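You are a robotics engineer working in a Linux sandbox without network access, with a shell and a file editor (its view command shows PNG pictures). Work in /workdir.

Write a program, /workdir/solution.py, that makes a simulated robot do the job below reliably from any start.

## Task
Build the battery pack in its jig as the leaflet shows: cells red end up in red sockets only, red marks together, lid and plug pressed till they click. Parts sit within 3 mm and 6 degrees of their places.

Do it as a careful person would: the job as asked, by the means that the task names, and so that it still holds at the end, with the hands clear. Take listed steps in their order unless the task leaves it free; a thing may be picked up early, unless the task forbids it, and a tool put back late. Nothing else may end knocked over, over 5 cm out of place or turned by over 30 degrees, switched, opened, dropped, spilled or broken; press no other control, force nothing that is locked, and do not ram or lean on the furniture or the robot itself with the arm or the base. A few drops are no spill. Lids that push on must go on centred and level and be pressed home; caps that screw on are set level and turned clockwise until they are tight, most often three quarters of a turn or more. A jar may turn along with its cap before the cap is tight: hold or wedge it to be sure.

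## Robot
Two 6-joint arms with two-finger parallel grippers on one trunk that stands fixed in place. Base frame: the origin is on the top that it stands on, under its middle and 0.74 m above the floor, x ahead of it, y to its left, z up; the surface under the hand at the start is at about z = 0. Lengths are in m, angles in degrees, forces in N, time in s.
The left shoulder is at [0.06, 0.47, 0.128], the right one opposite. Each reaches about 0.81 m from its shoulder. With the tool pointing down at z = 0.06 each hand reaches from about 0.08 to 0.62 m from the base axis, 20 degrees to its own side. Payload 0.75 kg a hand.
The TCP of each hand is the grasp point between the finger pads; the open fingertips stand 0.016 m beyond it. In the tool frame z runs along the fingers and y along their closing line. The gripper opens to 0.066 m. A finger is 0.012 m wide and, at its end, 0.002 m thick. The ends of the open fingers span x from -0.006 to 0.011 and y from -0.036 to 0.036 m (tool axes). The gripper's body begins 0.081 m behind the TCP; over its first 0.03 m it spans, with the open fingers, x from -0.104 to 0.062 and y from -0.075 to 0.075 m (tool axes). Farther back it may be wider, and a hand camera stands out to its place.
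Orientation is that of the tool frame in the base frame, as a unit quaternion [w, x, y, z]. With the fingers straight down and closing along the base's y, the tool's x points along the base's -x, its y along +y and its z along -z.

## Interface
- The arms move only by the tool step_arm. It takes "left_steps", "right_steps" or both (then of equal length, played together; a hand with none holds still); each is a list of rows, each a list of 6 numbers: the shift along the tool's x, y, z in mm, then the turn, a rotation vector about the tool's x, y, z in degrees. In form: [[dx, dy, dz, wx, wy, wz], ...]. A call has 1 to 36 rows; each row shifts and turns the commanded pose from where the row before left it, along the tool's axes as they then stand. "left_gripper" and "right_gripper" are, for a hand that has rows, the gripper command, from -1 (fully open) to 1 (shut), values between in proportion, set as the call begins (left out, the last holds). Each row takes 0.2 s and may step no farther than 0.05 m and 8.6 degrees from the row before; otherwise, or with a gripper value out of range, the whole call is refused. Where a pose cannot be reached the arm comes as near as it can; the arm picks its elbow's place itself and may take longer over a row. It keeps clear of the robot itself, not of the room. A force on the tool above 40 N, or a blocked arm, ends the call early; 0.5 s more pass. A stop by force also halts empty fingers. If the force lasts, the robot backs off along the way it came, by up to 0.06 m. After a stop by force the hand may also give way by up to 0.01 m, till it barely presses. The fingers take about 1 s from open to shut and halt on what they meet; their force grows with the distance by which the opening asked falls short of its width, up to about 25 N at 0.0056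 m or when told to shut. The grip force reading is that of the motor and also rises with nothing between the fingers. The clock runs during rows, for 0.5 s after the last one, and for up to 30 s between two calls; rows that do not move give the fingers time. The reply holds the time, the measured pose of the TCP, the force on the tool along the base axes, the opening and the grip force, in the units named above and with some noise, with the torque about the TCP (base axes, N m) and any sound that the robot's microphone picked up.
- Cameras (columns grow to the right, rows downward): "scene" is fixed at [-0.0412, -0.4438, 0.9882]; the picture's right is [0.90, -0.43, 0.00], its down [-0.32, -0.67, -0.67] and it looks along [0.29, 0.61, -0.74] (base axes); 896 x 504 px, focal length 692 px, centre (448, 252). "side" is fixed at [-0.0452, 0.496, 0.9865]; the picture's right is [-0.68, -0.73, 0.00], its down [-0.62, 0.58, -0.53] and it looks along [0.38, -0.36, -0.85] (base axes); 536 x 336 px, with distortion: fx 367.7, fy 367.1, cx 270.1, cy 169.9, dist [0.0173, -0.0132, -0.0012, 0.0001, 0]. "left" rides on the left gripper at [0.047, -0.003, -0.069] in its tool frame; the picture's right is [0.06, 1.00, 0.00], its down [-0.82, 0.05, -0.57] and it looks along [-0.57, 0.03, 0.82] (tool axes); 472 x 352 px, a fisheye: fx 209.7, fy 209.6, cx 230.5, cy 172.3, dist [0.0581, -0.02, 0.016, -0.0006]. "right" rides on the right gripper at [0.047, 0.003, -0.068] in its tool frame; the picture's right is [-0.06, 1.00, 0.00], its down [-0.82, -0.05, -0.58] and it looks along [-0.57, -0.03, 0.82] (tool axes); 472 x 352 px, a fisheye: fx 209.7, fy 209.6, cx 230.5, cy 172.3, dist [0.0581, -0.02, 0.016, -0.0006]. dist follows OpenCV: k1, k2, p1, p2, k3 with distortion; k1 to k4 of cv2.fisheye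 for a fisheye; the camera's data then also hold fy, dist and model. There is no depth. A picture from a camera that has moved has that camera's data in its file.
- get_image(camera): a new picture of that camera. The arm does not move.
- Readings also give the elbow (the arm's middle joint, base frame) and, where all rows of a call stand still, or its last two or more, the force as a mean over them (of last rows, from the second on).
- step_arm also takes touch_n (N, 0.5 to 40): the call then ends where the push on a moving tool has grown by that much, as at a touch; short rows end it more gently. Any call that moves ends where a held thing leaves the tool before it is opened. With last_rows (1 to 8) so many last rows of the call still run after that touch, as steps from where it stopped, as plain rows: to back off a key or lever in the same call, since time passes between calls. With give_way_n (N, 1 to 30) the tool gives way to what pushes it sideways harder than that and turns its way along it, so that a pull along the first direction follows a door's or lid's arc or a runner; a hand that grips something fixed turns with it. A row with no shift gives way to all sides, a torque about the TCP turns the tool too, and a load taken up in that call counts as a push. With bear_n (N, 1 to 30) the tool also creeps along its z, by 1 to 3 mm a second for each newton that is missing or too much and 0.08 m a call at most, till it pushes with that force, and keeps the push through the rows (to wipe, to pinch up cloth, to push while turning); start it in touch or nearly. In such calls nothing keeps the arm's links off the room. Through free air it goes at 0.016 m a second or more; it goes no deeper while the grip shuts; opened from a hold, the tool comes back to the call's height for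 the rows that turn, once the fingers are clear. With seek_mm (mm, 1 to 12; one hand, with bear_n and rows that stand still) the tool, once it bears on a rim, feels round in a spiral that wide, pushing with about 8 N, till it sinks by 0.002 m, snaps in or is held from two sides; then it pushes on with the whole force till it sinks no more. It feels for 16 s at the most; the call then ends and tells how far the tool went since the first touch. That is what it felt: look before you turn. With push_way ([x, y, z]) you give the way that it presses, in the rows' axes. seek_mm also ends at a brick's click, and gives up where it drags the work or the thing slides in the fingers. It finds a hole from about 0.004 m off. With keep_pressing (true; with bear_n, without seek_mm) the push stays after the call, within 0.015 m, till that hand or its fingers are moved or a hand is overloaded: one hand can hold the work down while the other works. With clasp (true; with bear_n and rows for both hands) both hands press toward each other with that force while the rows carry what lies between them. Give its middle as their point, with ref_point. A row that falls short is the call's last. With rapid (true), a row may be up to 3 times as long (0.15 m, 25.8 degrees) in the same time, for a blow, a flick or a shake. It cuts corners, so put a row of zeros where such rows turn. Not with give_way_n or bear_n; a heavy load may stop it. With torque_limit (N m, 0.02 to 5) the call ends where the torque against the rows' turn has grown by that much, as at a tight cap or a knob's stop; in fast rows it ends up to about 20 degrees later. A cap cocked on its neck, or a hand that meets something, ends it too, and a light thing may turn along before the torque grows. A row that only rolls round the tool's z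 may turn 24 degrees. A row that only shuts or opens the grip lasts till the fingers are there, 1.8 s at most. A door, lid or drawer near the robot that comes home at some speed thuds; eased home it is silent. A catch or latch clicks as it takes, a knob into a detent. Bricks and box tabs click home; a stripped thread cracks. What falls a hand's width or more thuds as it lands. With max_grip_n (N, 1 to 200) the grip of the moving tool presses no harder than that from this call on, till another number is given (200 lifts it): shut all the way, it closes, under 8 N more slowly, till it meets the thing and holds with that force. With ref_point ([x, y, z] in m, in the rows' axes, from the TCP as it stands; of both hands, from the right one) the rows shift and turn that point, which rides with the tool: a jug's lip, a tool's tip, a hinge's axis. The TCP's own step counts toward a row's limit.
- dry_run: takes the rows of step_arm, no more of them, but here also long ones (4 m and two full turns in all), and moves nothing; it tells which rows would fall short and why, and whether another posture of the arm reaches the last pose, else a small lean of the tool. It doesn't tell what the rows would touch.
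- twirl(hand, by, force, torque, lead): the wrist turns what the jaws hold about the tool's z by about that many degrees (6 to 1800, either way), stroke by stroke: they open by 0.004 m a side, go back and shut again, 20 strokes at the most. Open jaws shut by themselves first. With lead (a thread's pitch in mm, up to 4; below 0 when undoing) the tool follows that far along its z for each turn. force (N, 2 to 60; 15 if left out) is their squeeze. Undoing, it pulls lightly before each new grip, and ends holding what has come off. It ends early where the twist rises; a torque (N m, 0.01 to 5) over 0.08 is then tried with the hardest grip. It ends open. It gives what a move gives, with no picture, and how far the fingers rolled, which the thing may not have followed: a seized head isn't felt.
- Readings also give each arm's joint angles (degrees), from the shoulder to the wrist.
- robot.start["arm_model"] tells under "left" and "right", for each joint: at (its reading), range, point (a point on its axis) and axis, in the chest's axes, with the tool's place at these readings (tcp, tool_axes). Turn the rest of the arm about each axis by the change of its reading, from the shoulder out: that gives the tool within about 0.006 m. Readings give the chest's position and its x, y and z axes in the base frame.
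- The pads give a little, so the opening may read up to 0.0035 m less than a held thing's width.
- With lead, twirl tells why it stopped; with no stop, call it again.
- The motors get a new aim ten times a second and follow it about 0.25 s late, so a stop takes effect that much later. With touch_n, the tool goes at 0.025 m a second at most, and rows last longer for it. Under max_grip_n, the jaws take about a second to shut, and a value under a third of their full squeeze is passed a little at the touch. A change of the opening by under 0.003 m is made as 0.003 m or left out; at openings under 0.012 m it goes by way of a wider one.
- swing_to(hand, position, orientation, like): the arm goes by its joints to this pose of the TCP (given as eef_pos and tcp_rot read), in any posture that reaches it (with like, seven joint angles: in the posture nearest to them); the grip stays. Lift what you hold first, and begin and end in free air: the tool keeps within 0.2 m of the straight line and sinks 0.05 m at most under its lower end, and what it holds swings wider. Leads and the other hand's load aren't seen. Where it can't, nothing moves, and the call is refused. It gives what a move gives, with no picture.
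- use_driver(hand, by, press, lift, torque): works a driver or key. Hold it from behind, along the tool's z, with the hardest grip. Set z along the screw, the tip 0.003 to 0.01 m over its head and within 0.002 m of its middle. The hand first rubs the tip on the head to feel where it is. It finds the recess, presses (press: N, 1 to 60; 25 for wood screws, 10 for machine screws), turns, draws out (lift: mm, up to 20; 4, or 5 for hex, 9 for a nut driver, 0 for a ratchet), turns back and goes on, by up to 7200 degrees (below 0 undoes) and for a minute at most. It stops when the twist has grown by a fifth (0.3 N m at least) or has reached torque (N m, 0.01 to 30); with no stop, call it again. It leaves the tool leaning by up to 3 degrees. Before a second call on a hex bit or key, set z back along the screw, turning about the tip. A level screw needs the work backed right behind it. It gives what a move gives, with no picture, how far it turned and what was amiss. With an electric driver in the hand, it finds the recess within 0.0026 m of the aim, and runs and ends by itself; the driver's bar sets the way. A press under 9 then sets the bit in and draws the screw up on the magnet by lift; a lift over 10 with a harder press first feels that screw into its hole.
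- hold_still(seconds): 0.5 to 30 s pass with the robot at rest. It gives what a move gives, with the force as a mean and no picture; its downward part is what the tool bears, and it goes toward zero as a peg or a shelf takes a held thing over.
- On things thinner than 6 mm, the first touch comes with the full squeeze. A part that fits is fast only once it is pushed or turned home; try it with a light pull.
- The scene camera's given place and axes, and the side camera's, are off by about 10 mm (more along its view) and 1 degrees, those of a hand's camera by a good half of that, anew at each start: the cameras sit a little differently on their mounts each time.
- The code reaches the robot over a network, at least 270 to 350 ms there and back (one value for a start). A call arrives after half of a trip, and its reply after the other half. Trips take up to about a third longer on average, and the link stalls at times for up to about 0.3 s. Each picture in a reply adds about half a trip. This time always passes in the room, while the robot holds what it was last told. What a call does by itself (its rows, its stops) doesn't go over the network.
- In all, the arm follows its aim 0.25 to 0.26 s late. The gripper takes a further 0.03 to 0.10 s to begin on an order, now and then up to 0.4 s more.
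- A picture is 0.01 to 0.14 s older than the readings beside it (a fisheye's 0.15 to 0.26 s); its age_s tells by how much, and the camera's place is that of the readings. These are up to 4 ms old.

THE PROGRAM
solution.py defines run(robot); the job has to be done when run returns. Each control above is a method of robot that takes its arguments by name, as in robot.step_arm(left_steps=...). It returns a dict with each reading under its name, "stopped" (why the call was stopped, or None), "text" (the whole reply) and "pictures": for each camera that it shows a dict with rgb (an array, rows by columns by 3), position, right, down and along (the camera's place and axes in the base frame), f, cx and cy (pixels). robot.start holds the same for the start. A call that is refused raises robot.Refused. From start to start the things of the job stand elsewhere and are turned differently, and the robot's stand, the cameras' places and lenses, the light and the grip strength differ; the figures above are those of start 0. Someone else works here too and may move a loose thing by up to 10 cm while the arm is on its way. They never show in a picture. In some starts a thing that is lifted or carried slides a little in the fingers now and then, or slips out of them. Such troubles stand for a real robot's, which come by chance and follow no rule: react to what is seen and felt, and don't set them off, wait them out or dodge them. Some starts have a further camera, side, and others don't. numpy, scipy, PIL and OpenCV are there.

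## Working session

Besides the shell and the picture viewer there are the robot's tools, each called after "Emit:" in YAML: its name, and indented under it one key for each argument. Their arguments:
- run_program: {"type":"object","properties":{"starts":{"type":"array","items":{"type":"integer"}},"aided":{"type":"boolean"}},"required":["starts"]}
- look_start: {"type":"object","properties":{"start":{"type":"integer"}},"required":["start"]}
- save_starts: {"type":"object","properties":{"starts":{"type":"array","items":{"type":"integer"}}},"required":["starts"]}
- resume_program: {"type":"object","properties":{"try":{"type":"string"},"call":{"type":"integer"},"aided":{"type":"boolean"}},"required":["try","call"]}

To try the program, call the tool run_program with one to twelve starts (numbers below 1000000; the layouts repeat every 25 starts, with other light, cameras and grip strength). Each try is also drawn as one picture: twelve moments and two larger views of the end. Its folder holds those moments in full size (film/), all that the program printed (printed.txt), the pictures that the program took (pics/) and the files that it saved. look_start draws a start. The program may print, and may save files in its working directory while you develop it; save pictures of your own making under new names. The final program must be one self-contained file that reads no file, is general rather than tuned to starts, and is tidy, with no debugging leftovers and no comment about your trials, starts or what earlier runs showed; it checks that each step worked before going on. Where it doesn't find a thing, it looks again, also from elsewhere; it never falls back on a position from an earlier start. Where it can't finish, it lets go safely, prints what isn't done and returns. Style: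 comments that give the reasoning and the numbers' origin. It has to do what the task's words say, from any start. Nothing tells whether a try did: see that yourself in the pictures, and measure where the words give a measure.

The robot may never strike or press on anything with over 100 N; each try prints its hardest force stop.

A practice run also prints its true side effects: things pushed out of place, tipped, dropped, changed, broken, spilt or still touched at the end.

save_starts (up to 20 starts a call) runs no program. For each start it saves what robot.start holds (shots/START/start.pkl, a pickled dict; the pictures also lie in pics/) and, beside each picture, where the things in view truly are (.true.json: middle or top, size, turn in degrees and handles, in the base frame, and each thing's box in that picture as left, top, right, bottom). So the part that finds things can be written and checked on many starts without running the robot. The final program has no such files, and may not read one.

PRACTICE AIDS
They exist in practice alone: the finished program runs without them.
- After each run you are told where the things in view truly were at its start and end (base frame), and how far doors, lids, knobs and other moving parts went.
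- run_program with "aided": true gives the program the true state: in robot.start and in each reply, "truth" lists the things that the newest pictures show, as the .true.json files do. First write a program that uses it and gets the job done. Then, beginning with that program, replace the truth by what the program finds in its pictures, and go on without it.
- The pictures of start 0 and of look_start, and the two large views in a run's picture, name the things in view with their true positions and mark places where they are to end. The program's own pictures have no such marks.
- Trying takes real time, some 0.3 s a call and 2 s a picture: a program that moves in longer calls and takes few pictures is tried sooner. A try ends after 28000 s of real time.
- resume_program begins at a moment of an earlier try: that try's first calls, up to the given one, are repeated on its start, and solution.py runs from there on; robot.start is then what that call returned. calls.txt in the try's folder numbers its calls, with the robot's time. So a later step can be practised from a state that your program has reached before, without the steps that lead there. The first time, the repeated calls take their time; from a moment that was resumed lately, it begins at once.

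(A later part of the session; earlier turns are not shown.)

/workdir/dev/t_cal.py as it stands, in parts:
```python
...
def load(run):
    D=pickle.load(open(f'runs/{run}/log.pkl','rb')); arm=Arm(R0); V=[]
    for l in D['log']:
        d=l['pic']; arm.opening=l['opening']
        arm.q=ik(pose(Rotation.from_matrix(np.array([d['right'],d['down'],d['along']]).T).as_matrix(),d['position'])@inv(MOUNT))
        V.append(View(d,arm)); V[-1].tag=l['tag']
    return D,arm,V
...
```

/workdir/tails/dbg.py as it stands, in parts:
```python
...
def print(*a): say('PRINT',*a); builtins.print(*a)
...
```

```bash
cd /workdir && awk '/^STEP base/,/^STEP cell 1/' runs/028_start40/log.txt | grep -v "SURVEY" | cut -c1-150 | head -50;  awk '/^STEP casing/,/DROP/' runs/028_start40/log.txt | grep -v "SURVEY" | cut -c1-150 | head -8; grep -A4 "PICK casing" runs/028_start49/log.txt | sed -n 14,30p | cut -c1-150;  grep -A3 "PICK casing" runs/028_start66/log.txt | sed -n 12,26p | cut -c1-150
```

```text
STEP base t 47.4
 PICK base [199.6 187.9  42.6] firm 51.7 66 tilt 10 cost 3.5 q [-73.   2. 129.  13.  47.  97.]
   fit base pic15 q0.78 n490 [-0.2 -0.2  0.5  0.3 -0.1 -0.1] at [199.4 187.8  -0.7]
   fit base pic16 q0.69 n750 [ 0.3 -0.5  0.7 -0.  -0.4 -0. ] at [199.7 187.3   0. ]
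   fit base(held) pic17 q0.54 n809 [ 0.4 -0.2 -0.1 -0.  -0.4  0.2] at [199.5 187.3  28.9]
   fit base pic17 q0.57 n811 [ 0.6 -0.2 -0.1 -0.  -0.7  0.2] at [199.7 187.3  28.9]
   fit base pic17 q0.57 n811 [ 0.6 -0.2  5.9 -0.  -0.7  0.2] at [199.7 187.3  28.9]
   fit base(held) pic18 q0.59 n809 [-0.3 -0.8  0.  -0.7  0.1  0.1] at [361.2 214.2 104. ]
   fit base pic18 q0.61 n808 [-0.3 -0.9  0.1 -1.1  0.1  0.2] at [361.1 214.1 104.1]
   fit base pic18 q0.61 n807 [-0.3 -0.9  6.1 -1.1  0.1  0.1] at [361.1 214.1 104.1]
   fit jig pic18 q0.00 n0 [0. 0. 0. 0. 0. 0.] at [361.1 213.9   0. ]
   fit base(held) pic19 q0.60 n808 [-0.2 -0.5 -0.2 -0.4 -0.   0.2] at [360.9 214.4  20. ]
   fit base pic19 q0.61 n812 [-0.2 -0.7 -0.1 -0.6 -0.1  0.2] at [360.9 214.1  20.1]
   fit base pic19 q0.61 n811 [-0.2 -0.7  5.9 -0.6 -0.1  0.2] at [360.9 214.1  20.1]
   fit jig pic19 q0.96 n124 [-0.1  0.7  0.1 -0.1 -0.   0.2] at [361.  214.6   0.1]
  line [-0.1 -0.2 11.9  0.4  0.1 -0.4] -> [ 0.4 -0.4  2.5 -0.1  0.   0.1] F [2.6, -0.8, 2.7]
  line [ 0.4 -0.4  2.5 -0.1  0.   0.1] -> [ 1.3 -1.1  0.6 -0.2 -0.1 -0. ] F [-0.8, 0.7, 9.8]
   fit base(held) pic20 q0.57 n812 [-0.2 -0.7 -0.1 -0.4 -0.1  0.1] at [361.9 213.1   8.8]
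   fit base pic20 q0.58 n812 [-0.2 -0.8 -0.  -0.5 -0.   0.2] at [361.9 213.1   8.8]
   fit base pic20 q0.59 n812 [-0.2 -0.8  6.  -0.5 -0.   0.2] at [361.9 213.1   8.8]
   fit base pic22 q0.68 n895 [-0.3  0.2  2.2  2.2  0.5  0.2] at [360.7 214.7  10.3]
   fit base pic22 q0.67 n890 [-0.4  0.2 -1.9  2.2  0.7  0.2] at [360.5 214.7  10.5]
   fit base pic22 q0.68 n928 [-0.7  0.2 -6.   2.1  1.   0.2] at [360.3 214.7  10.6]
 INSPECT False 4.5 [-0.3  0.2  2.2] pic 22
PRINT base: it is not in its seat
   fit base pic24 q0.66 n854 [ 0.4 -1.3 -0.2  0.1 -0.4 -0.1] at [361.4 213.3   7.9]
   fit base pic24 q0.70 n930 [-0.7 -0.  -2.4  2.   0.9  0.1] at [360.2 214.6  10. ]
   fit base pic24 q0.67 n900 [-0.7  0.1 -6.5  2.2  1.   0.2] at [360.2 214.7  10.1]
 INSPECT True 4.2 [-0.7 -0.   1.9] pic 24
   fit pack pic24 q0.61 n894 [ 0.8 -1.3  0.   0.  -0.  -0.3] at [361.1 213.3   8. ]
STEP cell 1 t 158.0
STEP casing t 568.8
 PICK casing [481.7 -45.8  36.1] FETCH 59.2 66 tilt 39 cost 5.6 q [-54.  44.  62.  19.  38. -28.]
   fit casing pic83 q0.95 n332 [-0.2  0.4 -0.1 -0.6 -0.5  0.8] at [481.4 -44.9  -0. ]
   fit casing pic84 q0.73 n447 [ 0.2  0.1 -0.3 -0.   0.1  0. ] at [481.6 -44.8  -0.4]
   fit casing(held) pic85 q0.66 n334 [ 1.2 -1.2  0.  -0.1 -0.2 -0.2] at [482.5 -43.2  24.3]
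   fit casing pic85 q0.83 n329 [ 2.1 -1.6 -0.1 -0.2 -0.3 -0.9] at [483.4 -43.6  24.1]
   fit casing pic85 q0.83 n329 [ 2.1 -1.6  5.9 -0.2 -0.3 -0.8] at [483.4 -43.6  24.1]
 SLID casing +2s [-1.7 -0.   1.5  0.6 -0.3  0.7] pic 85
   fit casing pic102 q0.71 n266 [ 0.6  0.9  0.7  2.2 -1.1  0.1] at [375.9  60.   30.6]
   fit casing pic103 q0.35 n367 [ 0.6 -1.2  0.2 -0.1  0.1 -0.4] at [376.6  58.8  30.8]
PRINT casing: the casing is not where it was
   fit casing pic105 q0.19 n604 [ 1.7  0.5 -4.2 -1.1  2.4  0.2] at [364.1 207.3  11.8]
--
 PICK casing [403.4  32.9  30.8] FETCH 60 66 tilt 31 cost 18.1 q [ -53.   28.   90.   10.   32. -108.]
   fit casing pic115 q0.74 n298 [-1.2 -1.   0.6 -0.9  2.   0.2] at [375.8  56.4  30.8]
   fit casing pic116 q0.35 n361 [-0.  -0.6  0.1  0.1 -0.   0.1] at [375.7  55.8  30.8]
PRINT casing: the casing is not where it was
   fit casing pic118 q0.18 n603 [ 1.6  0.8 -5.  -0.5  2.2  0.2] at [364.  207.5  11. ]
--
 PICK casing [406.2  29.   29.9] FETCH 60 66 tilt 31 cost 16.9 q [-54.  29.  88.  11.  32.  71.]
   fit casing pic128 q0.69 n277 [ 0.6  1.1  1.3  2.  -0.9  0.1] at [380.3  54.6  30.6]
   fit casing pic129 q0.35 n363 [ 0.8 -1.2  0.  -0.  -0.  -0.4] at [381.1  53.3  30.7]
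PRINT casing: the casing is not where it was
   fit casing pic131 q0.18 n618 [ 1.7  0.4 -3.3 -1.1  2.4  0.2] at [364.1 207.2  12.7]
--
   fit casing pic110 q0.72 n273 [ 0.5  0.9  0.8  1.6  0.4 -0.1] at [473.4 187.9  30.4]
   fit casing pic111 q0.25 n341 [-0.4 -1.7 -0.   0.1  0.1 -0.6] at [473.1 186.3  30.4]
PRINT casing: the casing is not where it was
--
 PICK casing [508.6 173.2  30.1] FETCH 60 66 tilt 31 cost 17.4 q [ -36.   25.   95.   17.   31. -120.]
   fit casing pic123 q0.67 n180 [ 1.4 -0.8 -0.1  0.2  0.6  0.3] at [475.9 184.2  29.2]
   fit casing pic124 q0.36 n332 [ 0.5 -1.4 -0.3  0.1  0.6 -0.2] at [476.4 182.7  28.9]
PRINT casing: the casing is not where it was
--
 PICK casing [512.8 170.8  30. ] FETCH 60 66 tilt 31 cost 16.8 q [-37.  27.  93.  18.  32.  59.]
   fit casing pic136 q0.73 n274 [0.1 0.8 1.  1.7 0.3 0.1] at [478.8 183.4  30.4]
   fit casing pic137 q0.25 n343 [-0.3 -1.6 -0.2  0.3  0.1 -0.7] at [478.5 181.8  30.2]
PRINT casing: the casing is not where it was
--
 PICK casing [518.2 166.8  29.7] FETCH 60 66 tilt 31 cost 16.8 q [-37.  28.  91.  16.  32.  61.]
```

```bash
cd /workdir && cat dev/show.py; grep -B6 "finger met" runs/028_start40/log.txt | cut -c1-170; python dev/show.py 028_start49 102,103 1.3 2 && cp /tmp/s.png /tmp/s1.png; python dev/show.py 028_start40 22,24 1.3 2 && python -c "
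import cv2,numpy as np
cv2.imwrite('/tmp/s.png',np.vstack([cv2.imread('/tmp/s1.png'),cv2.imread('/tmp/s.png')]))"; python - <<'EOF'
import pickle
L=pickle.load(open('/workdir/runs/028_start40/log.pkl','rb'))
for i in (20,22,24,30):
    print([ (t['centre'],t['tilt']) for t in L['pics'][i]['truth'] if t['name']=='pack base'])
print(L['cal'][1]*57.3)
EOF
```

```text
"""python dev/show.py RUN pic,pic,... [scale] [cols] [crop]  -> /tmp/s.png with the logged fits drawn"""
from t_cal import *
SH=dict(jig=JIG,base=BASE,casing=CASING,lid=LID,cell=CELL,plug=PLUG); SH['cell stand']=CELL_STAND; SH['plug stand']=PLUG_STAND
def loadrun(run):
    import glob
    D=pickle.load(open(sorted(glob.glob(f'/workdir/runs/{run}*/log.pkl'),key=len)[0],'rb')); arm=Arm(R0); arm.mount,arm.offset,arm.flex=D['cal']
    def view(i):
        p=D['pics'][i]; arm.q=p['q']; arm.opening=p['opening']; return View(p['pic'],arm)
    return D,arm,view
def shp(s): return SH[s] if isinstance(s,str) else Shape(s)
if __name__=='__main__':
    D,arm,view=loadrun(sys.argv[1]); sc=float(sys.argv[3]) if len(sys.argv)>3 else 1.5; cols=int(sys.argv[4]) if len(sys.argv)>4 else 2; crop=int(sys.argv[5]) if len(sys.argv)>5 else None
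    ims=[]
    for i in map(int,sys.argv[2].split(',')):
        im=draw(view(i),[(shp(n),T,[(shp(m),U) for m,U in o]) for n,T,o,*_ in D['pics'][i]['fits']],sc=sc,crop=crop).copy()
        cv2.putText(im,str(i),(5,20),0,.7,(255,255,0),2); ims.append(im)
    while len(ims)%cols: ims.append(ims[0]*0)
    cv2.imwrite('/tmp/s.png',np.vstack([np.hstack(ims[k:k+cols]) for k in range(0,len(ims),cols)])[...,::-1])
   fit casing pic86 q0.65 n339 [ 0.3  0.  -0.  -0.1 -0.   0.4] at [479.7 161.3 114.8]
   fit casing pic86 q0.65 n339 [ 0.3  0.   6.  -0.1 -0.   0.4] at [479.7 161.3 114.8]
 SETDOWN casing [480.8 159.5  36. ]
 PICK casing [480.8 159.5  36. ] firm 59.2 66 tilt 0 cost 0.5 q [-37.  38.  64.   0.  78.  53.]
   fit casing pic87 q1.00 n475 [-1.4  1.5  1.4  0.3 -0.2  0.1] at [479.4 161.    1.4]
   fit casing pic88 q0.96 n546 [ 0.1 -0.1 -0.4 -0.2  0.  -0. ] at [479.5 160.8   1. ]
PRINT casing: a finger met something beside the casing
[([0.361, 0.214, 0.051], 0)]
[([0.36, 0.215, 0.051], 0)]
[([0.36, 0.215, 0.051], 0)]
[([0.359, 0.215, 0.051], 0)]
[ 0.          0.35212759 -0.98541664 -0.14872815  0.45557831 -4.22446089]
```

```bash
cd /workdir && wc -l src/*.py && cat src/g_job.py
```

```text
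  134 src/a_geom.py
  199 src/b_arm.py
  315 src/c_view.py
   32 src/d_parts.py
  258 src/e_find.py
  159 src/f_plan.py
  576 src/g_job.py
 1673 total
# ---------------------------------------------------------------- the job

# Waist angle, distance from the shoulder's axis and pitch of nine views that cover the mat.
SCAN = [(-5, 0.2, -12), (-5, 0.33, -5), (-15, 0.44, 0), (-38, 0.5, 10), (-40, 0.37, 0), (-45, 0.22, -12),
        (-72, 0.24, -10), (-72, 0.38, 0), (-62, 0.5, 10)]
# Yaw, pitch and roll of views of the jig that tell the joints' offsets from the camera's.
JIG_VIEWS = [(-90, 0, 0), (-135, 10, 0), (-45, -10, 20), (0, 20, 0), (45, 0, -15), (90, 0, 0)]
SEAT_VIEWS = [(-90, 0, 0), (-20, 0, 0)]


def looking_at(point, R, distance):
    """The tool pose that shows the point in the picture's upper half, clear of the fingers."""
    return pose(R, point - R @ apply(MOUNT, np.array([0, -0.4, 0.917]) * distance))


class Step:
    """One part to put in: its possible seats in its host's frame, and two heights above the seat
    in mm: where it can first catch on a rim, and where it is let go. A part that latches has
    press: the height of its top in its own frame and the fingers' opening for pressing it, in mm."""

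    def __init__(self, label, name, shape, seats, rim, let_go, red_up=True, press=None):
        self.label, self.name, self.shape, self.seats = label, name, shape, seats
        self.rim, self.let_go, self.red_up, self.press = rim, let_go, red_up, press


def seats_at(x, y, z, step, turned=np.eye(4)):
    return [flat(x * MM, y * MM, z * MM, yaw) @ turned for yaw in turns(step)]


JIG_FLOOR = 8
STEPS = [
    Step("base", "base", BASE, seats_at(0, 0, JIG_FLOOR, 360), 8.5, 0),
    # A cell is let go 10 mm deep in its socket, with the fingers still above its neighbours.
    *[Step(f"cell {k + 1}", "cell", CELL, seats_at(x, y, 43, 15, np.eye(4) if red else UPSIDE_DOWN), 22, 12.5, red)
      for k, (x, y, red) in enumerate(SOCKETS)],
    Step("casing", "casing", CASING, seats_at(0, 0, 8, 180), 22, 0),
    # The lid is pressed in its middle, astride the plug's socket.
    Step("lid", "lid", LID, seats_at(0, 0, 78, 360), 7.5, 0, press=(13, 26)),
    Step("plug", "plug", PLUG, seats_at(LID_SOCKET_X, 0, 105.6, 180), 7.3, 0, press=(15, 0)),
]
PARTS = {step.name for step in STEPS}
FINISHED = functools.reduce(lambda shape, step: shape.joined(step.shape, step.seats[0]), STEPS[1:], BASE)
# Should the finished pack sit on the jig's rim, it is taken by its casing and put in again.
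WHOLE_PACK = Step("pack in the jig", "casing", FINISHED, STEPS[0].seats, STEPS[0].rim, 0)
# For each attempt at a seat, in mm: how far ahead to aim, and how wide to feel round on the rim
# after a miss. The camera is least sure along its view, and that way a part tips in the fingers
# rather than slide along the rim.
ATTEMPTS = [(0, 0), (0, 0), (1.3, 0), (-1.3, 0), (0, 3), (2.2, 0), (-2.2, 0), (1, 4), (-1, 4), (0, 5)]


class Job:
    def __init__(self, robot):
        self.arm = Arm(robot)
        self.fixed = [Thing("foot", ARM_FOOT, pose(p=SHOULDER * [1, 1, 0])),
                      Thing("pole", CAMERA_POLE, pose(p=X * 0.035))]
        self.things, self.unsure, self.failed, self.wanted = [], [], [], dict(WANTED)
        self.table = self.jig = self.pack = None
        self.held = self.grasp = self.origin = self.gripped = self.in_hand = None

    # ------------------------------------------------------------ looking

    def look(self):
        view = View(self.arm.snap(), self.arm)
        if self.held:
            self.held.T = self.arm.tool @ self.in_hand
        return view

    def views_from(self, poses):
        views = []
        for T in filter(reachable, poses):
            self.travel(T)
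            views.append(self.look())
        return views

    def scan(self):
        return self.views_from([pose(hand(waist * DEG, pitch * DEG),
                                     SHOULDER * [1, 1, 0] + rot(Z * waist * DEG) @ (radius, 0, 0.2))
                                for waist, radius, pitch in SCAN])

    def calibrate(self):
        """Find the jig, and by it the arm's and the camera's errors. Returns the views taken."""
        def sight(view, T, doubt, reaches):
            fit = track(JIG, T, [view], doubt, reaches=reaches)
            fit.T = inv(view.camera) @ fit.T
            return [(view.q, fit)] if fit.quality > 0.55 and fit.count > 150 else []

        def hunt(view):
            score, x, y, yaw = Chart([view], self.table, (0.12, 0.05), (0.55, 0.4)).search(
                THE_JIG.pattern, THE_JIG.yaws, 1, 0.05)[0]
            T = flat(x, y, 0, yaw)
            return sight(view, T, spread(15, 15, 4, 6), (12, 8, 5, 3, 2, 2)) if score > 0.55 else []

        def solve(sightings):
            if len(sightings) < 3:
                raise Trouble("the jig was not found")
            q, fit = max(sightings, key=lambda s: s[1].quality * s[1].count)
            T = self.arm.true(q) @ self.arm.mount @ fit.T
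            jig = calibrate(self.arm, sightings, fingers, flat(*T[:2, 3], 0, heading(T)))[0]
            for view in views:
                view.update()
            return jig

        views = self.scan()
        self.table, fingers = table_colour(views), fit_fingers(views)
        self.arm.mount = inv(fingers.T)
        for view in views:
            view.update()
        sightings = sum(map(hunt, views), [])
        if not sightings:
            raise Trouble("the jig was not found")
        q, fit = max(sightings, key=lambda s: s[1].quality * s[1].count)
        middle = (self.arm.true(q) @ self.arm.mount @ fit.T)[:3, 3] * [1, 1, 0]
        near = self.views_from([looking_at(middle, hand(*np.array(angles) * DEG), 0.235) for angles in JIG_VIEWS])
        views += near
        jig = solve(sightings + sum(map(hunt, near), []))
        jig = solve(sum((sight(view, jig, spread(3, 3, 1, 1), (5, 3, 2, 2)) for view in views), []))
        self.jig = Thing("jig", JIG, jig)
        self.things = [self.jig]
        return views

    def survey(self, views):
        """Find all that is not yet in the jig anew."""
        chart = Chart(views, self.table, *BENCH)
        if len(self.fixed) == 2:
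            score, x, y, yaw = chart.search(LEAFLET_PATTERN, np.arange(-12, 13) * DEG, 1, 0.05)[0]
            self.fixed.append(Thing("leaflet", LEAFLET, flat(x, y, 0, yaw) @ LEAFLET_LEAN))
        self.things = [self.jig] + ([self.pack] if self.pack else []) + self.unsure
        for kinds, level in [(KINDS, 0), (FALLEN, 0)] + [(KINDS + FALLEN, level) for level in LEVELS[1:]]:
            for name, count in self.wanted.items():
                count -= sum(thing.name == name for thing in self.things)
                if count > 0 and not (level and "stand" in name):
                    self.things += detect(chart, [k for k in kinds if k.name == name], count, self.things, level)

    def fit(self, thing, views, doubt, reaches, but=None):
        """Track a thing in the views; doubt is given in the table's axes."""
        axes = thing.T[:3, :3].T ** 2
        doubt = np.sqrt(np.r_[axes @ doubt[:3] ** 2, axes @ doubt[3:] ** 2])
        return track(thing.shape, thing.T, views, doubt, neighbours(self.things, thing.T, but or thing), reaches)

    def refit(self, thing, views, doubt, reaches=(8, 5, 3, 2, 2)):
        """Correct a thing's pose, and say whether it is there."""
        fit = self.fit(thing, views, doubt, reaches)
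        if fit.quality > 0.42:
            thing.T = fit.T
        return fit.quality > 0.42

    @property
    def host(self):
        return self.pack or self.jig

    def refit_host(self, views):
        """Jig and pack stand level at a known height, which one camera could only guess at."""
        self.host.T = flat(*self.host.T[:2, 3], JIG_FLOOR * MM * bool(self.pack), heading(self.host.T))
        loose = self.held is not None and self.held.name == "plug"  # seen from the side and close by
        return self.refit(self.host, views, spread(1, 1, 0.5, 0.7) if loose else spread(1, 0.1, 0.1, 0.7), (5, 3, 2, 2))

    def holding(self):
        """The pads give up to 3.5 mm, so the opening reads less than the thing's width."""
        return self.held and not self.arm.dropped and -5 < self.arm.opening / MM - self.grasp.width < 2

    def check_grip(self, least=0.2):
        """See how the thing sits in the fingers now. Returns the view.

        One camera judges distance poorly, so the thing is taken to be where it was gripped, unless
        it fits the picture clearly better slid down, or turned about the line between the pads.
        """
        view, held = self.look(), self.held
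        if not self.holding():
            raise Trouble(f"the {held.name} is not in the fingers")

        def loosely(starts):
            return max((self.fit(Thing(held.name, held.shape, T), [view], spread(4, 4, 6, 6), (16, 10, 6, 4, 2, 2), held)
                        for T in starts), key=lambda fit: fit.quality)

        held.T = self.arm.tool @ self.gripped
        fit = stayed = self.fit(held, [view], spread(1, 0.3, 0.4, 1), (5, 3, 2, 2))
        slid = loosely([held.T, shifted(held.T, -Z * 0.006)])
        if slid.quality > max(fit.quality + 0.12, 0.35):
            fit = slid
        if fit.quality < 0.4:
            hinge = self.arm.tool @ pose(p=PINCH)
            turned = loosely(hinge @ pose(rot(Y * a * DEG)) @ inv(hinge) @ held.T for a in range(-90, 91, 15) if a)
            if turned.quality > fit.quality + 0.25:
                fit = turned
        if fit.quality < least:
            raise Trouble(f"the {held.name} is not seen in the fingers")
        held.T, self.in_hand = fit.T, inv(self.arm.tool) @ fit.T
        if fit is not stayed:
            self.gripped = self.in_hand
        return view

    # ------------------------------------------------------------ moving about

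    def obstacles(self, *but):
        return [(t.shape, t.T) for t in self.fixed + self.things if t not in but]

    def carried(self, T):
        """The hand at this pose, and what it holds."""
        return [(hand_shape(FULL_OPENING), T)] + ([(self.held.shape, T @ self.in_hand)] if self.held else [])

    def lifted(self, T):
        """The pose raised above everything: by 12 mm, and by 14 more with a load, which may slide down."""
        margin = 0.026 if self.held else 0.012
        floor = max([TRAVEL] + [highest(t.shape, t.T) + margin for t in self.things + self.unsure if t is not self.held])
        return shifted(T, Z * max(0, floor - min(lowest(*part) for part in self.carried(T))))

    def expect(self, done):
        if not done:
            raise Trouble(self.arm.stop)

    def rise(self):
        goal = self.lifted(self.arm.tool)
        if goal[2, 3] > self.arm.tool[2, 3] + 3 * MM:
            self.expect(self.arm.line(goal))

    def travel(self, T):
        """Straight up, then over everything to T (or above it), pulling in where the leaflet is near."""
        self.rise()
        a, b = self.arm.q, self.arm.joints(self.lifted(T))

        def path(share, pull):
< truncated lines 253-304 >
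...elf.expect(arm.line(shifted(arm.tool, Z * 0.03), 0.01))
        if opening < FULL_OPENING:
            arm.grip(FULL_OPENING)

    def putting_at(self, T):
        """The tool's pose that sets the held thing down at T; higher where the fingertips would touch first."""
        tool = T @ inv(self.in_hand)
        return shifted(tool, Z * max(0, MM - lowest(hand_shape(self.grasp.opening), tool)))

    def free_spot(self, grasps, later):
        """A pose on the mat for what is held: clear of other things and easy to take, also later.

        If there is none, the thing goes back to where it came from.
        """
        thing, obstacles = self.held, self.obstacles(self.held)
        better = [grasp for grasp in grasps if grasp.detours < max(1, self.grasp.detours)]
        enough = 16 if self.grasp.detours > 1 else 10 if thing.name == "cell" else 5  # lying, it is taken aslant
        best, least = self.origin, np.inf
        for T in resting_poses(thing, self.in_hand):
            tool = self.putting_at(T)
            fall = (tool @ self.in_hand - T)[2, 3] / MM
            room = fall < 5 and reachable(tool) and \
                min(gap(thing.shape, T, *obstacle, 0.02) for obstacle in obstacles + later)
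            if room > 0.008:
                cost = (0.02 - room) / 0.004 + fall / 4 + strain(tool, TRAVEL, self.grasp.opening, obstacles)
                if cost < least - 1:
                    cost += min(30, best_grasp(Thing(thing.name, thing.shape, T), better, obstacles + later)[1])
                if cost < least - 1:
                    best, least = T, cost
                if least < enough:
                    break
        return best

    def set_down(self, later=(), grasps=None):
        thing, T = self.held, self.free_spot(grasps or grasps_of(self.held.name), list(later))
        self.travel(self.putting_at(T))
        self.check_grip(least=0)
        self.expect(self.arm.line(shifted(self.putting_at(T), Z * 0.02)))
        self.arm.lower(shifted(self.putting_at(T), -Z * 0.002))
        self.let_go()
        thing.T = flat(*thing.T[:2, 3], 0, 0) @ pose(T[:3, :3], Z * T[2, 3])

    def make_room(self, thing, grasps):
        """Move away a loose part that keeps the hand from this thing."""
        for other in sorted(self.things, key=lambda other: norm(other.middle - thing.middle)):
            if other is not thing and other.name in PARTS:
                blocked = self.grasp_for(thing, grasps, without=other)[0]
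                grasp = blocked and self.grasp_for(other, grasps_of(other.name))[0]
                if grasp:
                    self.pick(other, grasp)
                    return self.set_down([(hand_shape(blocked.opening), thing.T @ blocked.T)])
        raise Trouble(f"the {thing.name} lies where the hand can't get at it")

    def take(self, step):
        """Get a part for this step into a firm grasp; one that lies badly is moved first.

        A part that is perched on the seat is in any other's way, so it is the one to take.
        """
        def cost(thing):
            grasp, least = self.grasp_for(thing, grasps)
            # Cells that stand the right way up go first, since a lying one can serve either way.
            return least + 20 * (1 - thing.T[2, 2] * (1 if step.red_up else -1)), grasp, thing

        grasps = grasps_of(step.name, step.red_up)
        for _ in range(3):
            choices = [cost(thing) for thing in self.unsure or self.things if thing.name == step.name]
            if not choices:
                raise Trouble(f"no {step.name} is to be seen")
            _, grasp, thing = min(choices, key=lambda choice: choice[0])
            if grasp is None:
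                self.make_room(thing, grasps)
                continue
            self.pick(thing, grasp)
            if not grasp.detours:
                return
            self.set_down(grasps=grasps)
        raise Trouble(f"the {step.name} could not be brought into reach")

    def choose_seat(self, step):
        """The seat that suits the hand best; best of all if the fingers could follow the part right down."""
        def cost(seat):
            tool, opening = self.host.T @ seat @ inv(self.in_hand), min(self.grasp.opening, round(self.grasp.width) + 9)
            obstacles = self.obstacles(self.held)
            return strain(shifted(tool, Z * step.let_go * MM), 0.04, opening, obstacles) + \
                0.3 * min(10, strain(tool, 0.04, round(self.grasp.width), obstacles))

        least, seat = min(((cost(seat), seat) for seat in step.seats), key=lambda choice: choice[0])
        if least == np.inf:
            raise Trouble(f"the {step.name} can't be put in as it is held")
        return seat

    def over(self, seat, height):
        """The tool's pose that holds the part so many mm above its seat."""
        return shifted(self.host.T @ seat, Z * height * MM) @ inv(self.in_hand)

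    def height(self, seat):
        return (self.arm.tool @ self.in_hand - self.host.T @ seat)[2, 3] / MM

    def foot(self, T):
        """Where the held part's lower end, which goes in first, is with the tool at T."""
        part = T @ self.in_hand
        return np.r_[apply(part, self.held.shape.middle)[:2], lowest(self.held.shape, part)]

    def line_up(self, T, close):
        self.arm.settle(T, apply(inv(T), self.foot(T)), close)

    def approach(self, step):
        """Line the part up high above its seat and come straight down, past posts and cells.

        Returns the seat; None if the part has turned in the fingers or met something on the way.
        """
        seat = self.choose_seat(step)
        self.travel(self.over(seat, step.rim))
        self.refit_host([self.check_grip()])
        above = self.lifted(self.over(seat, step.rim))
        if angle_between(self.arm.tool, above) > 5 * DEG:
            return None
        self.expect(self.arm.line(above))
        self.line_up(above, 0.8 * MM)
        return seat if self.arm.lower(self.over(seat, step.rim + 3)) else None

    def aim(self, step, seat):
        """Look again and line the part up 3 mm over the rim. There is no room for a large correction."""
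        self.refit_host([self.check_grip()])
        start, here = self.over(seat, step.rim + 3), self.arm.tool
        if norm(apply(start @ inv(here), self.foot(here))[:2] - self.foot(here)[:2]) > 4 * MM or \
                angle_between(start, here) > 8 * DEG:
            return False
        if angle_between(start, here) > 2 * DEG:
            self.arm.line(start, 0.004)
        self.line_up(start, 0.5 * MM)
        return True

    def insert(self, step):
        """The joints stick and slip by about 1 mm at the hand, which is all the play the parts have.
        So a miss is normal: lift, and try the next of the ATTEMPTS."""
        put_in, seat = self.plug_in if step.name == "plug" else self.feel_in, None
        for ahead, radius in ATTEMPTS:
            seat = self.approach(step) if seat is None else seat
            if seat is not None:
                aimed = shifted(seat, ahead * MM * self.host.T[:3, :3].T @ np.cross(self.arm.tool[:3, 1], Z))
                if not self.aim(step, aimed):
                    seat = None
                elif put_in(step, aimed, radius):
                    self.things.remove(self.held)
                    self.unsure = [self.held]
                    return self.let_go()
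                else:
                    self.arm.line(self.over(seat, step.rim + 3), 0.004, touching=True)
        raise Trouble(f"the {step.name} did not go in")

    def feel_in(self, step, seat, radius):
        """From just above the rim, get the part into its opening. How deep it gets tells if it is in."""
        arm = self.arm
        arm.line(self.over(seat, step.rim - 6.5), 0.004, touching=True)
        depth = step.rim - self.height(seat)
        entered = depth > 5.5 or depth > 3.5 and arm.reply["left_ft_force"][2] < 7
        if radius and not entered and not arm.clicked:
            arm.seek(radius, 9)
            entered = step.rim - self.height(seat) > 5
        if entered and not arm.clicked:
            arm.line(shifted(arm.tool, Z * ((step.let_go or -3) - self.height(seat)) * MM), 0.004, touching=True)
            if not step.let_go and self.height(seat) > 2 and not arm.clicked:
                arm.seek(4, 9)  # a long part can tip in the fingers, one end in and one on the rim
            self.check_grip()
        return arm.clicked or entered and self.height(seat) < step.let_go + 4

    def plug_in(self, step, seat, radius):
        """The plug meets its catch 2 mm in, so its height says little: feel round and push till it clicks.

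        One that has sunk in is never lifted, since it may have latched: it is left to be pressed.
        """
        arm = self.arm
        arm.line(self.over(seat, step.rim - 5), 0.004, touching=True)
        if arm.clicked:
            return True
        arm.seek(radius or 2, 18)
        sank = radius and "it sank" in arm.stop
        self.check_grip(least=0)
        return arm.clicked or sank or self.height(seat) < step.rim - 3.5

    def inspect(self, step):
        """Look at the seat from two sides. Returns the views, the part if it is seen there, and
        how many mm its highest corner is above the seat (inf if it is 4.5 mm aside or leans by 6 degrees)."""
        seat = self.host.T @ step.seats[0]
        views = self.views_from([looking_at(apply(seat, step.shape.middle), hand(*np.array(angles) * DEG), 0.2)
                                 for angles in SEAT_VIEWS])
        fit = max((self.fit(Thing(step.name, step.shape, shifted(seat, Z * up * MM)), views, spread(2, 4, 3, 3),
                            (8, 5, 3, 2, 2)) for up in (0, step.rim / 2, step.rim)), key=lambda f: f.quality)
        off = (fit.T - seat)[:3, 3] / MM
        if fit.quality < 0.52 or off[2] < -4:  # an empty socket looks much like a plug that is too deep
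            return views, None, np.inf
        true = norm(off[:2]) < 4.5 and fit.T[:3, 2] @ seat[:3, 2] > np.cos(6 * DEG)
        height = off[2] + np.abs(fit.T[2, :2]) @ step.shape.reach[:2] / MM
        return views, Thing(step.name, step.shape, fit.T), height if true else np.inf

    def press(self, part, top, opening):
        """Push down with the fingertips till it clicks. The arm gives 1 mm to 1.5 N, so 26 mm is 39 N."""
        arm = self.arm
        arm.grip(opening)
        touch = flat(*part.T[:3, 3], heading(self.pack.T)) @ Grasp((0, 0, top + 3.5), 0).T
        self.travel(shifted(touch, Z * 0.012))
        self.expect(arm.line(shifted(touch, Z * 0.008)))
        arm.settle(shifted(touch, Z * 0.008), PINCH)
        for depth in range(2, 27, 4):
            aim = arm.joints(shifted(touch, -Z * depth * MM))
            if not arm.play([aim + arm.lag(aim, arm.way) + arm.bias] * 3) or arm.clicked:
                break
        arm.line(shifted(touch, Z * 0.03), 0.004, touching=True)
        arm.grip(FULL_OPENING)

    def secure(self, step):
        """Whether the part is home, after pressing if need be; it then counts as part of the pack.

        A click is proof. A part that looks home is never taken again: latched, it would lift the pack.
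        """
        self.things = [thing for thing in self.things if thing not in self.unsure]
        views, part, height = self.inspect(step)
        self.unsure, home = [part] if part else [], height < step.rim / 2
        for _ in range(3 if home else 1):
            if step.press and height < step.rim + 1.5 and not self.arm.clicked:
                self.press(part, *step.press)
                views, part, height = self.inspect(step)
                self.unsure = [part] if part else []
        if not (home and part or height < step.rim / 2 or step.press and self.arm.clicked):
            return False
        if self.pack:
            self.pack.shape = self.pack.shape.joined(step.shape, step.seats[0])
        else:
            self.pack = Thing("pack", step.shape, part.T)
            self.things.append(self.pack)
        self.wanted[step.name] -= 1
        self.unsure = []
        self.refit_host(views)
        return True

    def come_clear(self):
        """After trouble: what is still held is set down, not dropped, and the hand goes up empty."""
        arm = self.arm
        if self.holding() and not arm.clicked:
            self.set_down()
        if self.held:
            self.things.remove(self.held)
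            self.held = None
        if arm.opening < 0.06:
            arm.grip(min(FULL_OPENING, arm.opening / MM + 9))
        self.rise()
        arm.grip(FULL_OPENING)

    def persist(self, label, work, tries=8):
        """Do the work; after trouble come clear and try again. It is told whether this is a new try."""
        for again in range(tries):
            try:
                if again:
                    self.come_clear()
                return work(again)
            except Trouble as trouble:
                print(f"{label}: {trouble}")
        raise Trouble(f"gave up on the {label}")

    def mount(self, step, again):
        if step is WHOLE_PACK and self.pack:
            self.unsure, self.pack = [self.pack], None
        if (again or step is WHOLE_PACK) and self.secure(step):
            return
        if again or step.name in ("casing", "lid", "plug"):  # things may have been moved meanwhile
            self.survey(self.scan())
        self.take(step)
        self.insert(step)
        if not self.secure(step):
            raise Trouble("it is not in its seat")

    def clear_plug(self, again):
        """A plug that the finished pack would hem in is moved while there is still room."""
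        if again:
            self.survey(self.scan())
        grasps, later = grasps_of("plug"), [(FINISHED, self.jig.T @ WHOLE_PACK.seats[0])]
        for plug in [t for t in self.things if t.name == "plug"]:
            staying = [(t.shape, t.T) for t in self.fixed + self.things if t.name not in PARTS]
            if best_grasp(plug, grasps, staying + later)[1] > 8:
                grasp = self.grasp_for(plug, grasps)[0]
                if grasp:
                    self.pick(plug, grasp)
                    self.set_down(later)


def run(robot):
    job, steps = Job(robot), STEPS + [WHOLE_PACK]
    left = [step.label for step in steps]
    park_right_arm(robot)
    try:
        job.persist("jig", lambda again: job.survey(job.calibrate()), 3)
        job.persist("plug", job.clear_plug)
        for step in steps:
            job.arm.clicked = False
            job.persist(step.label, functools.partial(job.mount, step))
            left.remove(step.label)
            if step.press and not job.arm.clicked:
                left.append(f"the click of the {step.label}")
    except Trouble as trouble:
        print(f"Stopped: {trouble}.")
    with contextlib.suppress(Trouble):
        job.persist("hand", lambda again: job.come_clear(), 2)
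    print(f"Not done: {', '.join(left)}." if left else "The battery pack is built.")
```

```bash
cd /workdir && cat src/f_plan.py
```

```text
# ---------------------------------------------------------------- choosing a grasp

# A finger as a stack of boxes in mm, from its outline in the hand camera: z from and to, x from
# and to, y from and to (outward from the pad).
FINGER = [(13, 15.6, -1.8, 8.8, 0, 3), (9, 13, -3.5, 10, 0, 4.5), (2, 9, -6.5, 12, 0.5, 7.5),
          (-6, 2, -9, 13.5, 1.5, 11), (-15, -6, -12, 15, 2, 15), (-35, -15, -20, 22, 3, 28),
          (-81, -35, -30, 32, 5, 42)]
# The gripper's body as the robot's description gives it, the camera and the wrist.
HAND_BODY = Shape([box(-21, 0, -140, -81, 83, 75, "black"), box(47, 0, -90, -62, 15, 22, "black"),
                   box(0, 0, -230, -140, 35, 35, "black")])
# The pads lean a little and meet a thing near their ends.
PINCH = np.array([3.5, 0, 12]) * MM
# Nothing loose is taller than the base with its posts (86 mm); the hand and its load travel above this.
TRAVEL = 0.105


@functools.cache
def hand_shape(opening):
    return Shape(HAND_BODY.solids + [
        box((x0 + x1) / 2, side * (opening + y0 + y1) / 2, z0, z1, (x1 - x0) / 2, (y1 - y0) / 2, "black")
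        for side in (1, -1) for z0, z1, x0, x1, y0, y1 in FINGER])


def reachable(T):
    """Not stretched straight (0.606 m), off the joints' stops, and with the wrist clearly bent."""
    q = ik(T)
    return norm(wrist_of(T)) < 0.594 and q[4] > 17 * DEG and \
        bool(np.all((q > JOINT_MIN + 9 * DEG) & (q < JOINT_MAX - 9 * DEG)))


class Grasp:
    """The tool's pose in a thing's frame, the thing's width there and the opening to come with (mm).

    Only a grasp without detours is firm enough to put the thing in. The others serve to lay it
    down better: detours tells how often it has to be taken anew.
    """

    def __init__(self, point, yaw, pitch=0, width=0, opening=0, cost=0, detours=0, frame=np.eye(4)):
        R = hand(yaw * DEG, pitch * DEG)
        self.T = frame @ pose(R, np.array(point) * MM - R @ PINCH)
        self.width, self.opening, self.cost, self.detours = width, opening, cost, int(detours)


UPSIDE_DOWN = pose(rot(X * np.pi))
PITCHES = (0, -10, 10, -20, 20, -30, 30, -40, 40, -50, 50, -60, 60)


def raised(x, y, z, pitch):
    """A leaning fingertip's corner reaches lower, so the pinch goes up by as much."""
    return x, y, z + 4 * abs(np.sin(pitch * DEG))


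def cell_grasps(red_up):
    """By the top 10 mm, so that the fingers stay above the cells that are already in. For need
    it is taken by the other end or the middle, to be laid down and taken anew."""
    right, wrong = (np.eye(4), UPSIDE_DOWN) if red_up else (UPSIDE_DOWN, np.eye(4))
    ways = [(right, 28, pitch, abs(pitch) / 10, 0) for pitch in (0, -15, 15, -30, 30, -45, 45, -55, 55)]
    ways += [(wrong, 28, pitch, 12, 1) for pitch in (-45, 45)]
    ways += [(right, z, pitch, 9, 1) for z in (-25, 0, 25) for pitch in (-110, -90, -70, 70, 90, 110)]
    return [Grasp(raised(0, 0, z, pitch), yaw, pitch, 21, opening, cost + tight, detours, frame)
            for frame, z, pitch, cost, detours in ways
            for yaw in range(0, 360, 15) for opening, tight in ((40, 0), (30, 1))]


def plug_grasps():
    """Across the head and aslant: the hand leans one way to take it lying, the other to plug it in.
    For need it is taken end to end, however it is rolled."""
    across = [Grasp((0, 0, 7.5), yaw, pitch, width, round(width) + room,
                    tight + (4 if steep else abs(abs(pitch) - 45) / 15), steep)
              for yaw, width in ((90, 21.9), (-90, 21.9), (0, 13.9), (180, 13.9))
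              for pitch in (*range(-100, -25, 5), *range(30, 101, 5))
              for room, tight in ((18, 0), (8, 1)) for steep in [abs(pitch) > 60]]
    return across + [Grasp((0, 0, 1), yaw, pitch, 30, 42, 5 + abs(pitch) / 10, 1, pose(ON_ITS_SIDE.T @ rot(X * roll)))
                     for yaw in (90, -90) for pitch in (0, -20, 20) for roll in turns(90)]


def block_grasps(height, width, handles):
    """Across the width near the middle, so that it hangs level. For need by one of the handles
    (point, yaw, width): taken there aslant, even a part that lies on its side can be stood up."""
    across = [Grasp(raised(x, 0, height, pitch), yaw, pitch, width, FULL_OPENING,
                    (abs(pitch) + abs(x)) / 10 + askew, askew)
              for x in (0, -10, 10, -25, 25) for yaw in (0, 180) for pitch in PITCHES
              for askew in [abs(pitch) > 20 or abs(x) > 10]]
    return across + [Grasp(raised(*point, pitch), yaw, pitch, width, round(width) + 16, 5 + abs(pitch) / 10, 1)
                     for point, yaw, width in handles for pitch in PITCHES]


def casing_grasps():
    """Its walls are the handles. A lying casing is 4 mm longer than the jaws open, but its upper
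    wall fits between them from rim to rim when the hand leans by 30 degrees, one finger inside."""
    ends = [((x, y, z), yaw, 3.2) for x in (-52.5, 52.5) for yaw in (90, -90) for y, z in ((0, 60), (-6, 63), (6, 63))]
    sides = [((0, y, 60), yaw, 3.2) for y in (-28, 28) for yaw in (0, 180)]
    return block_grasps(54, 59.2, ends + sides) + [
        Grasp((0, 0, -21), yaw, pitch, 60, FULL_OPENING, 16 + abs(pitch) / 10, 2,
              pose(rot(-X * side * (90 + 30 * way) * DEG), np.array([0, 28 * side, 35.5 + 1.2 * way]) * MM))
        for side in (1, -1) for way in (1, -1) for yaw in (0, 180) for pitch in (0, -20, 20)]


@functools.cache
def grasps_of(name, red_up=True):
    if name == "base":
        return block_grasps(20, 51.7, [((x, 0, 55), yaw, 8.6) for x in (-43.55, 43.55) for yaw in range(0, 360, 30)])
    if name == "lid":
        return block_grasps(6, 58.8, [((LID_SOCKET_X, 0, 18.5), yaw, 22.7 if yaw % 180 else 15.2)
                                      for yaw in range(0, 360, 90)])
    return cell_grasps(red_up) if name == "cell" else plug_grasps() if name == "plug" else casing_grasps()


def way_out(T, opening, grasped):
    """The line on which the open hand comes and goes: upright, unless the thing overhangs the fingers."""
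    overhung = grasped and min(gap(hand_shape(opening), shifted(T, Z * up), *grasped) for up in (0.012, 0.025)) < 0
    return -T[:3, 2] if overhung else Z


def strain(T, rise, opening, obstacles, grasped=None):
    """What speaks against coming down to this pose from rise above it; inf if it can't be.

    The finger boxes are a little generous, so a tight spot is dear rather than forbidden.
    """
    shape = hand_shape(opening)
    if lowest(shape, T) < 0.5 * MM or lowest(HAND_BODY, T) < 10 * MM:
        return np.inf
    if not (reachable(T) and reachable(shifted(T, Z * rise))):
        return np.inf
    if grasped and gap(shape, T, *grasped) < 1.5 * MM:
        return np.inf
    room, way = 0.015, way_out(T, opening, grasped)
    for up in np.array([0, 12, 25, 45, 70]) * MM:
        room = min([room] + [gap(shape, shifted(T, way * up), *obstacle) for obstacle in obstacles])
        if room < -0.5 * MM:
            return np.inf
    q = ik(T)
    return 0.016 / (room + MM) - 1 + abs(q[5]) / 2 + abs(q[3]) + 3 * ramp(norm(wrist_of(T)), 0.56, 0.594)


def best_grasp(thing, grasps, obstacles, failed=()):
    """The cheapest grasp and its cost; None if there is none. Those like a failed tool pose cost extra."""
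    best, least = None, np.inf
    for grasp in sorted(grasps, key=lambda g: g.cost):
        if grasp.cost < least:
            T = thing.T @ grasp.T
            cost = grasp.cost + strain(T, TRAVEL, grasp.opening, obstacles, (thing.shape, thing.T)) + \
                3 * sum(angle_between(T, tool) < 25 * DEG for tool in failed)
            if cost < least:
                best, least = grasp, cost
    return best, least


def resting_poses(thing, in_hand):
    """Ways to set the thing down in the open part of the mat, the nearest and least changed first."""
    hand_on_top = rot(Z * np.arctan2(-in_hand[2, 0], -in_hand[2, 1]))  # a cell may lie rolled in any way
    rests = {"cell": [np.eye(3), UPSIDE_DOWN[:3, :3], ON_ITS_SIDE @ hand_on_top],
             "plug": [ON_ITS_SIDE @ rot(Z * roll) for roll in turns(90)],
             "casing": [rot(X * roll * DEG) for roll in (0, 90, -90)]}.get(thing.name, [np.eye(3)])
    rests = [pose(R, Z * max(0, -lowest(thing.shape, pose(R)))) for R in rests]
    poses = [flat(x, y, 0, yaw) @ rest
             for x in np.arange(0.16, 0.49, 0.02) for y in np.arange(-0.02, 0.45, 0.02)
             if 0.24 < norm((x, y) - SHOULDER[:2]) < 0.53 for yaw in turns(30) for rest in rests]
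    return sorted(poses, key=lambda T: norm((T - thing.T)[:2, 3]) + 0.03 * norm((T - thing.T)[:3, :3].ravel()))
```

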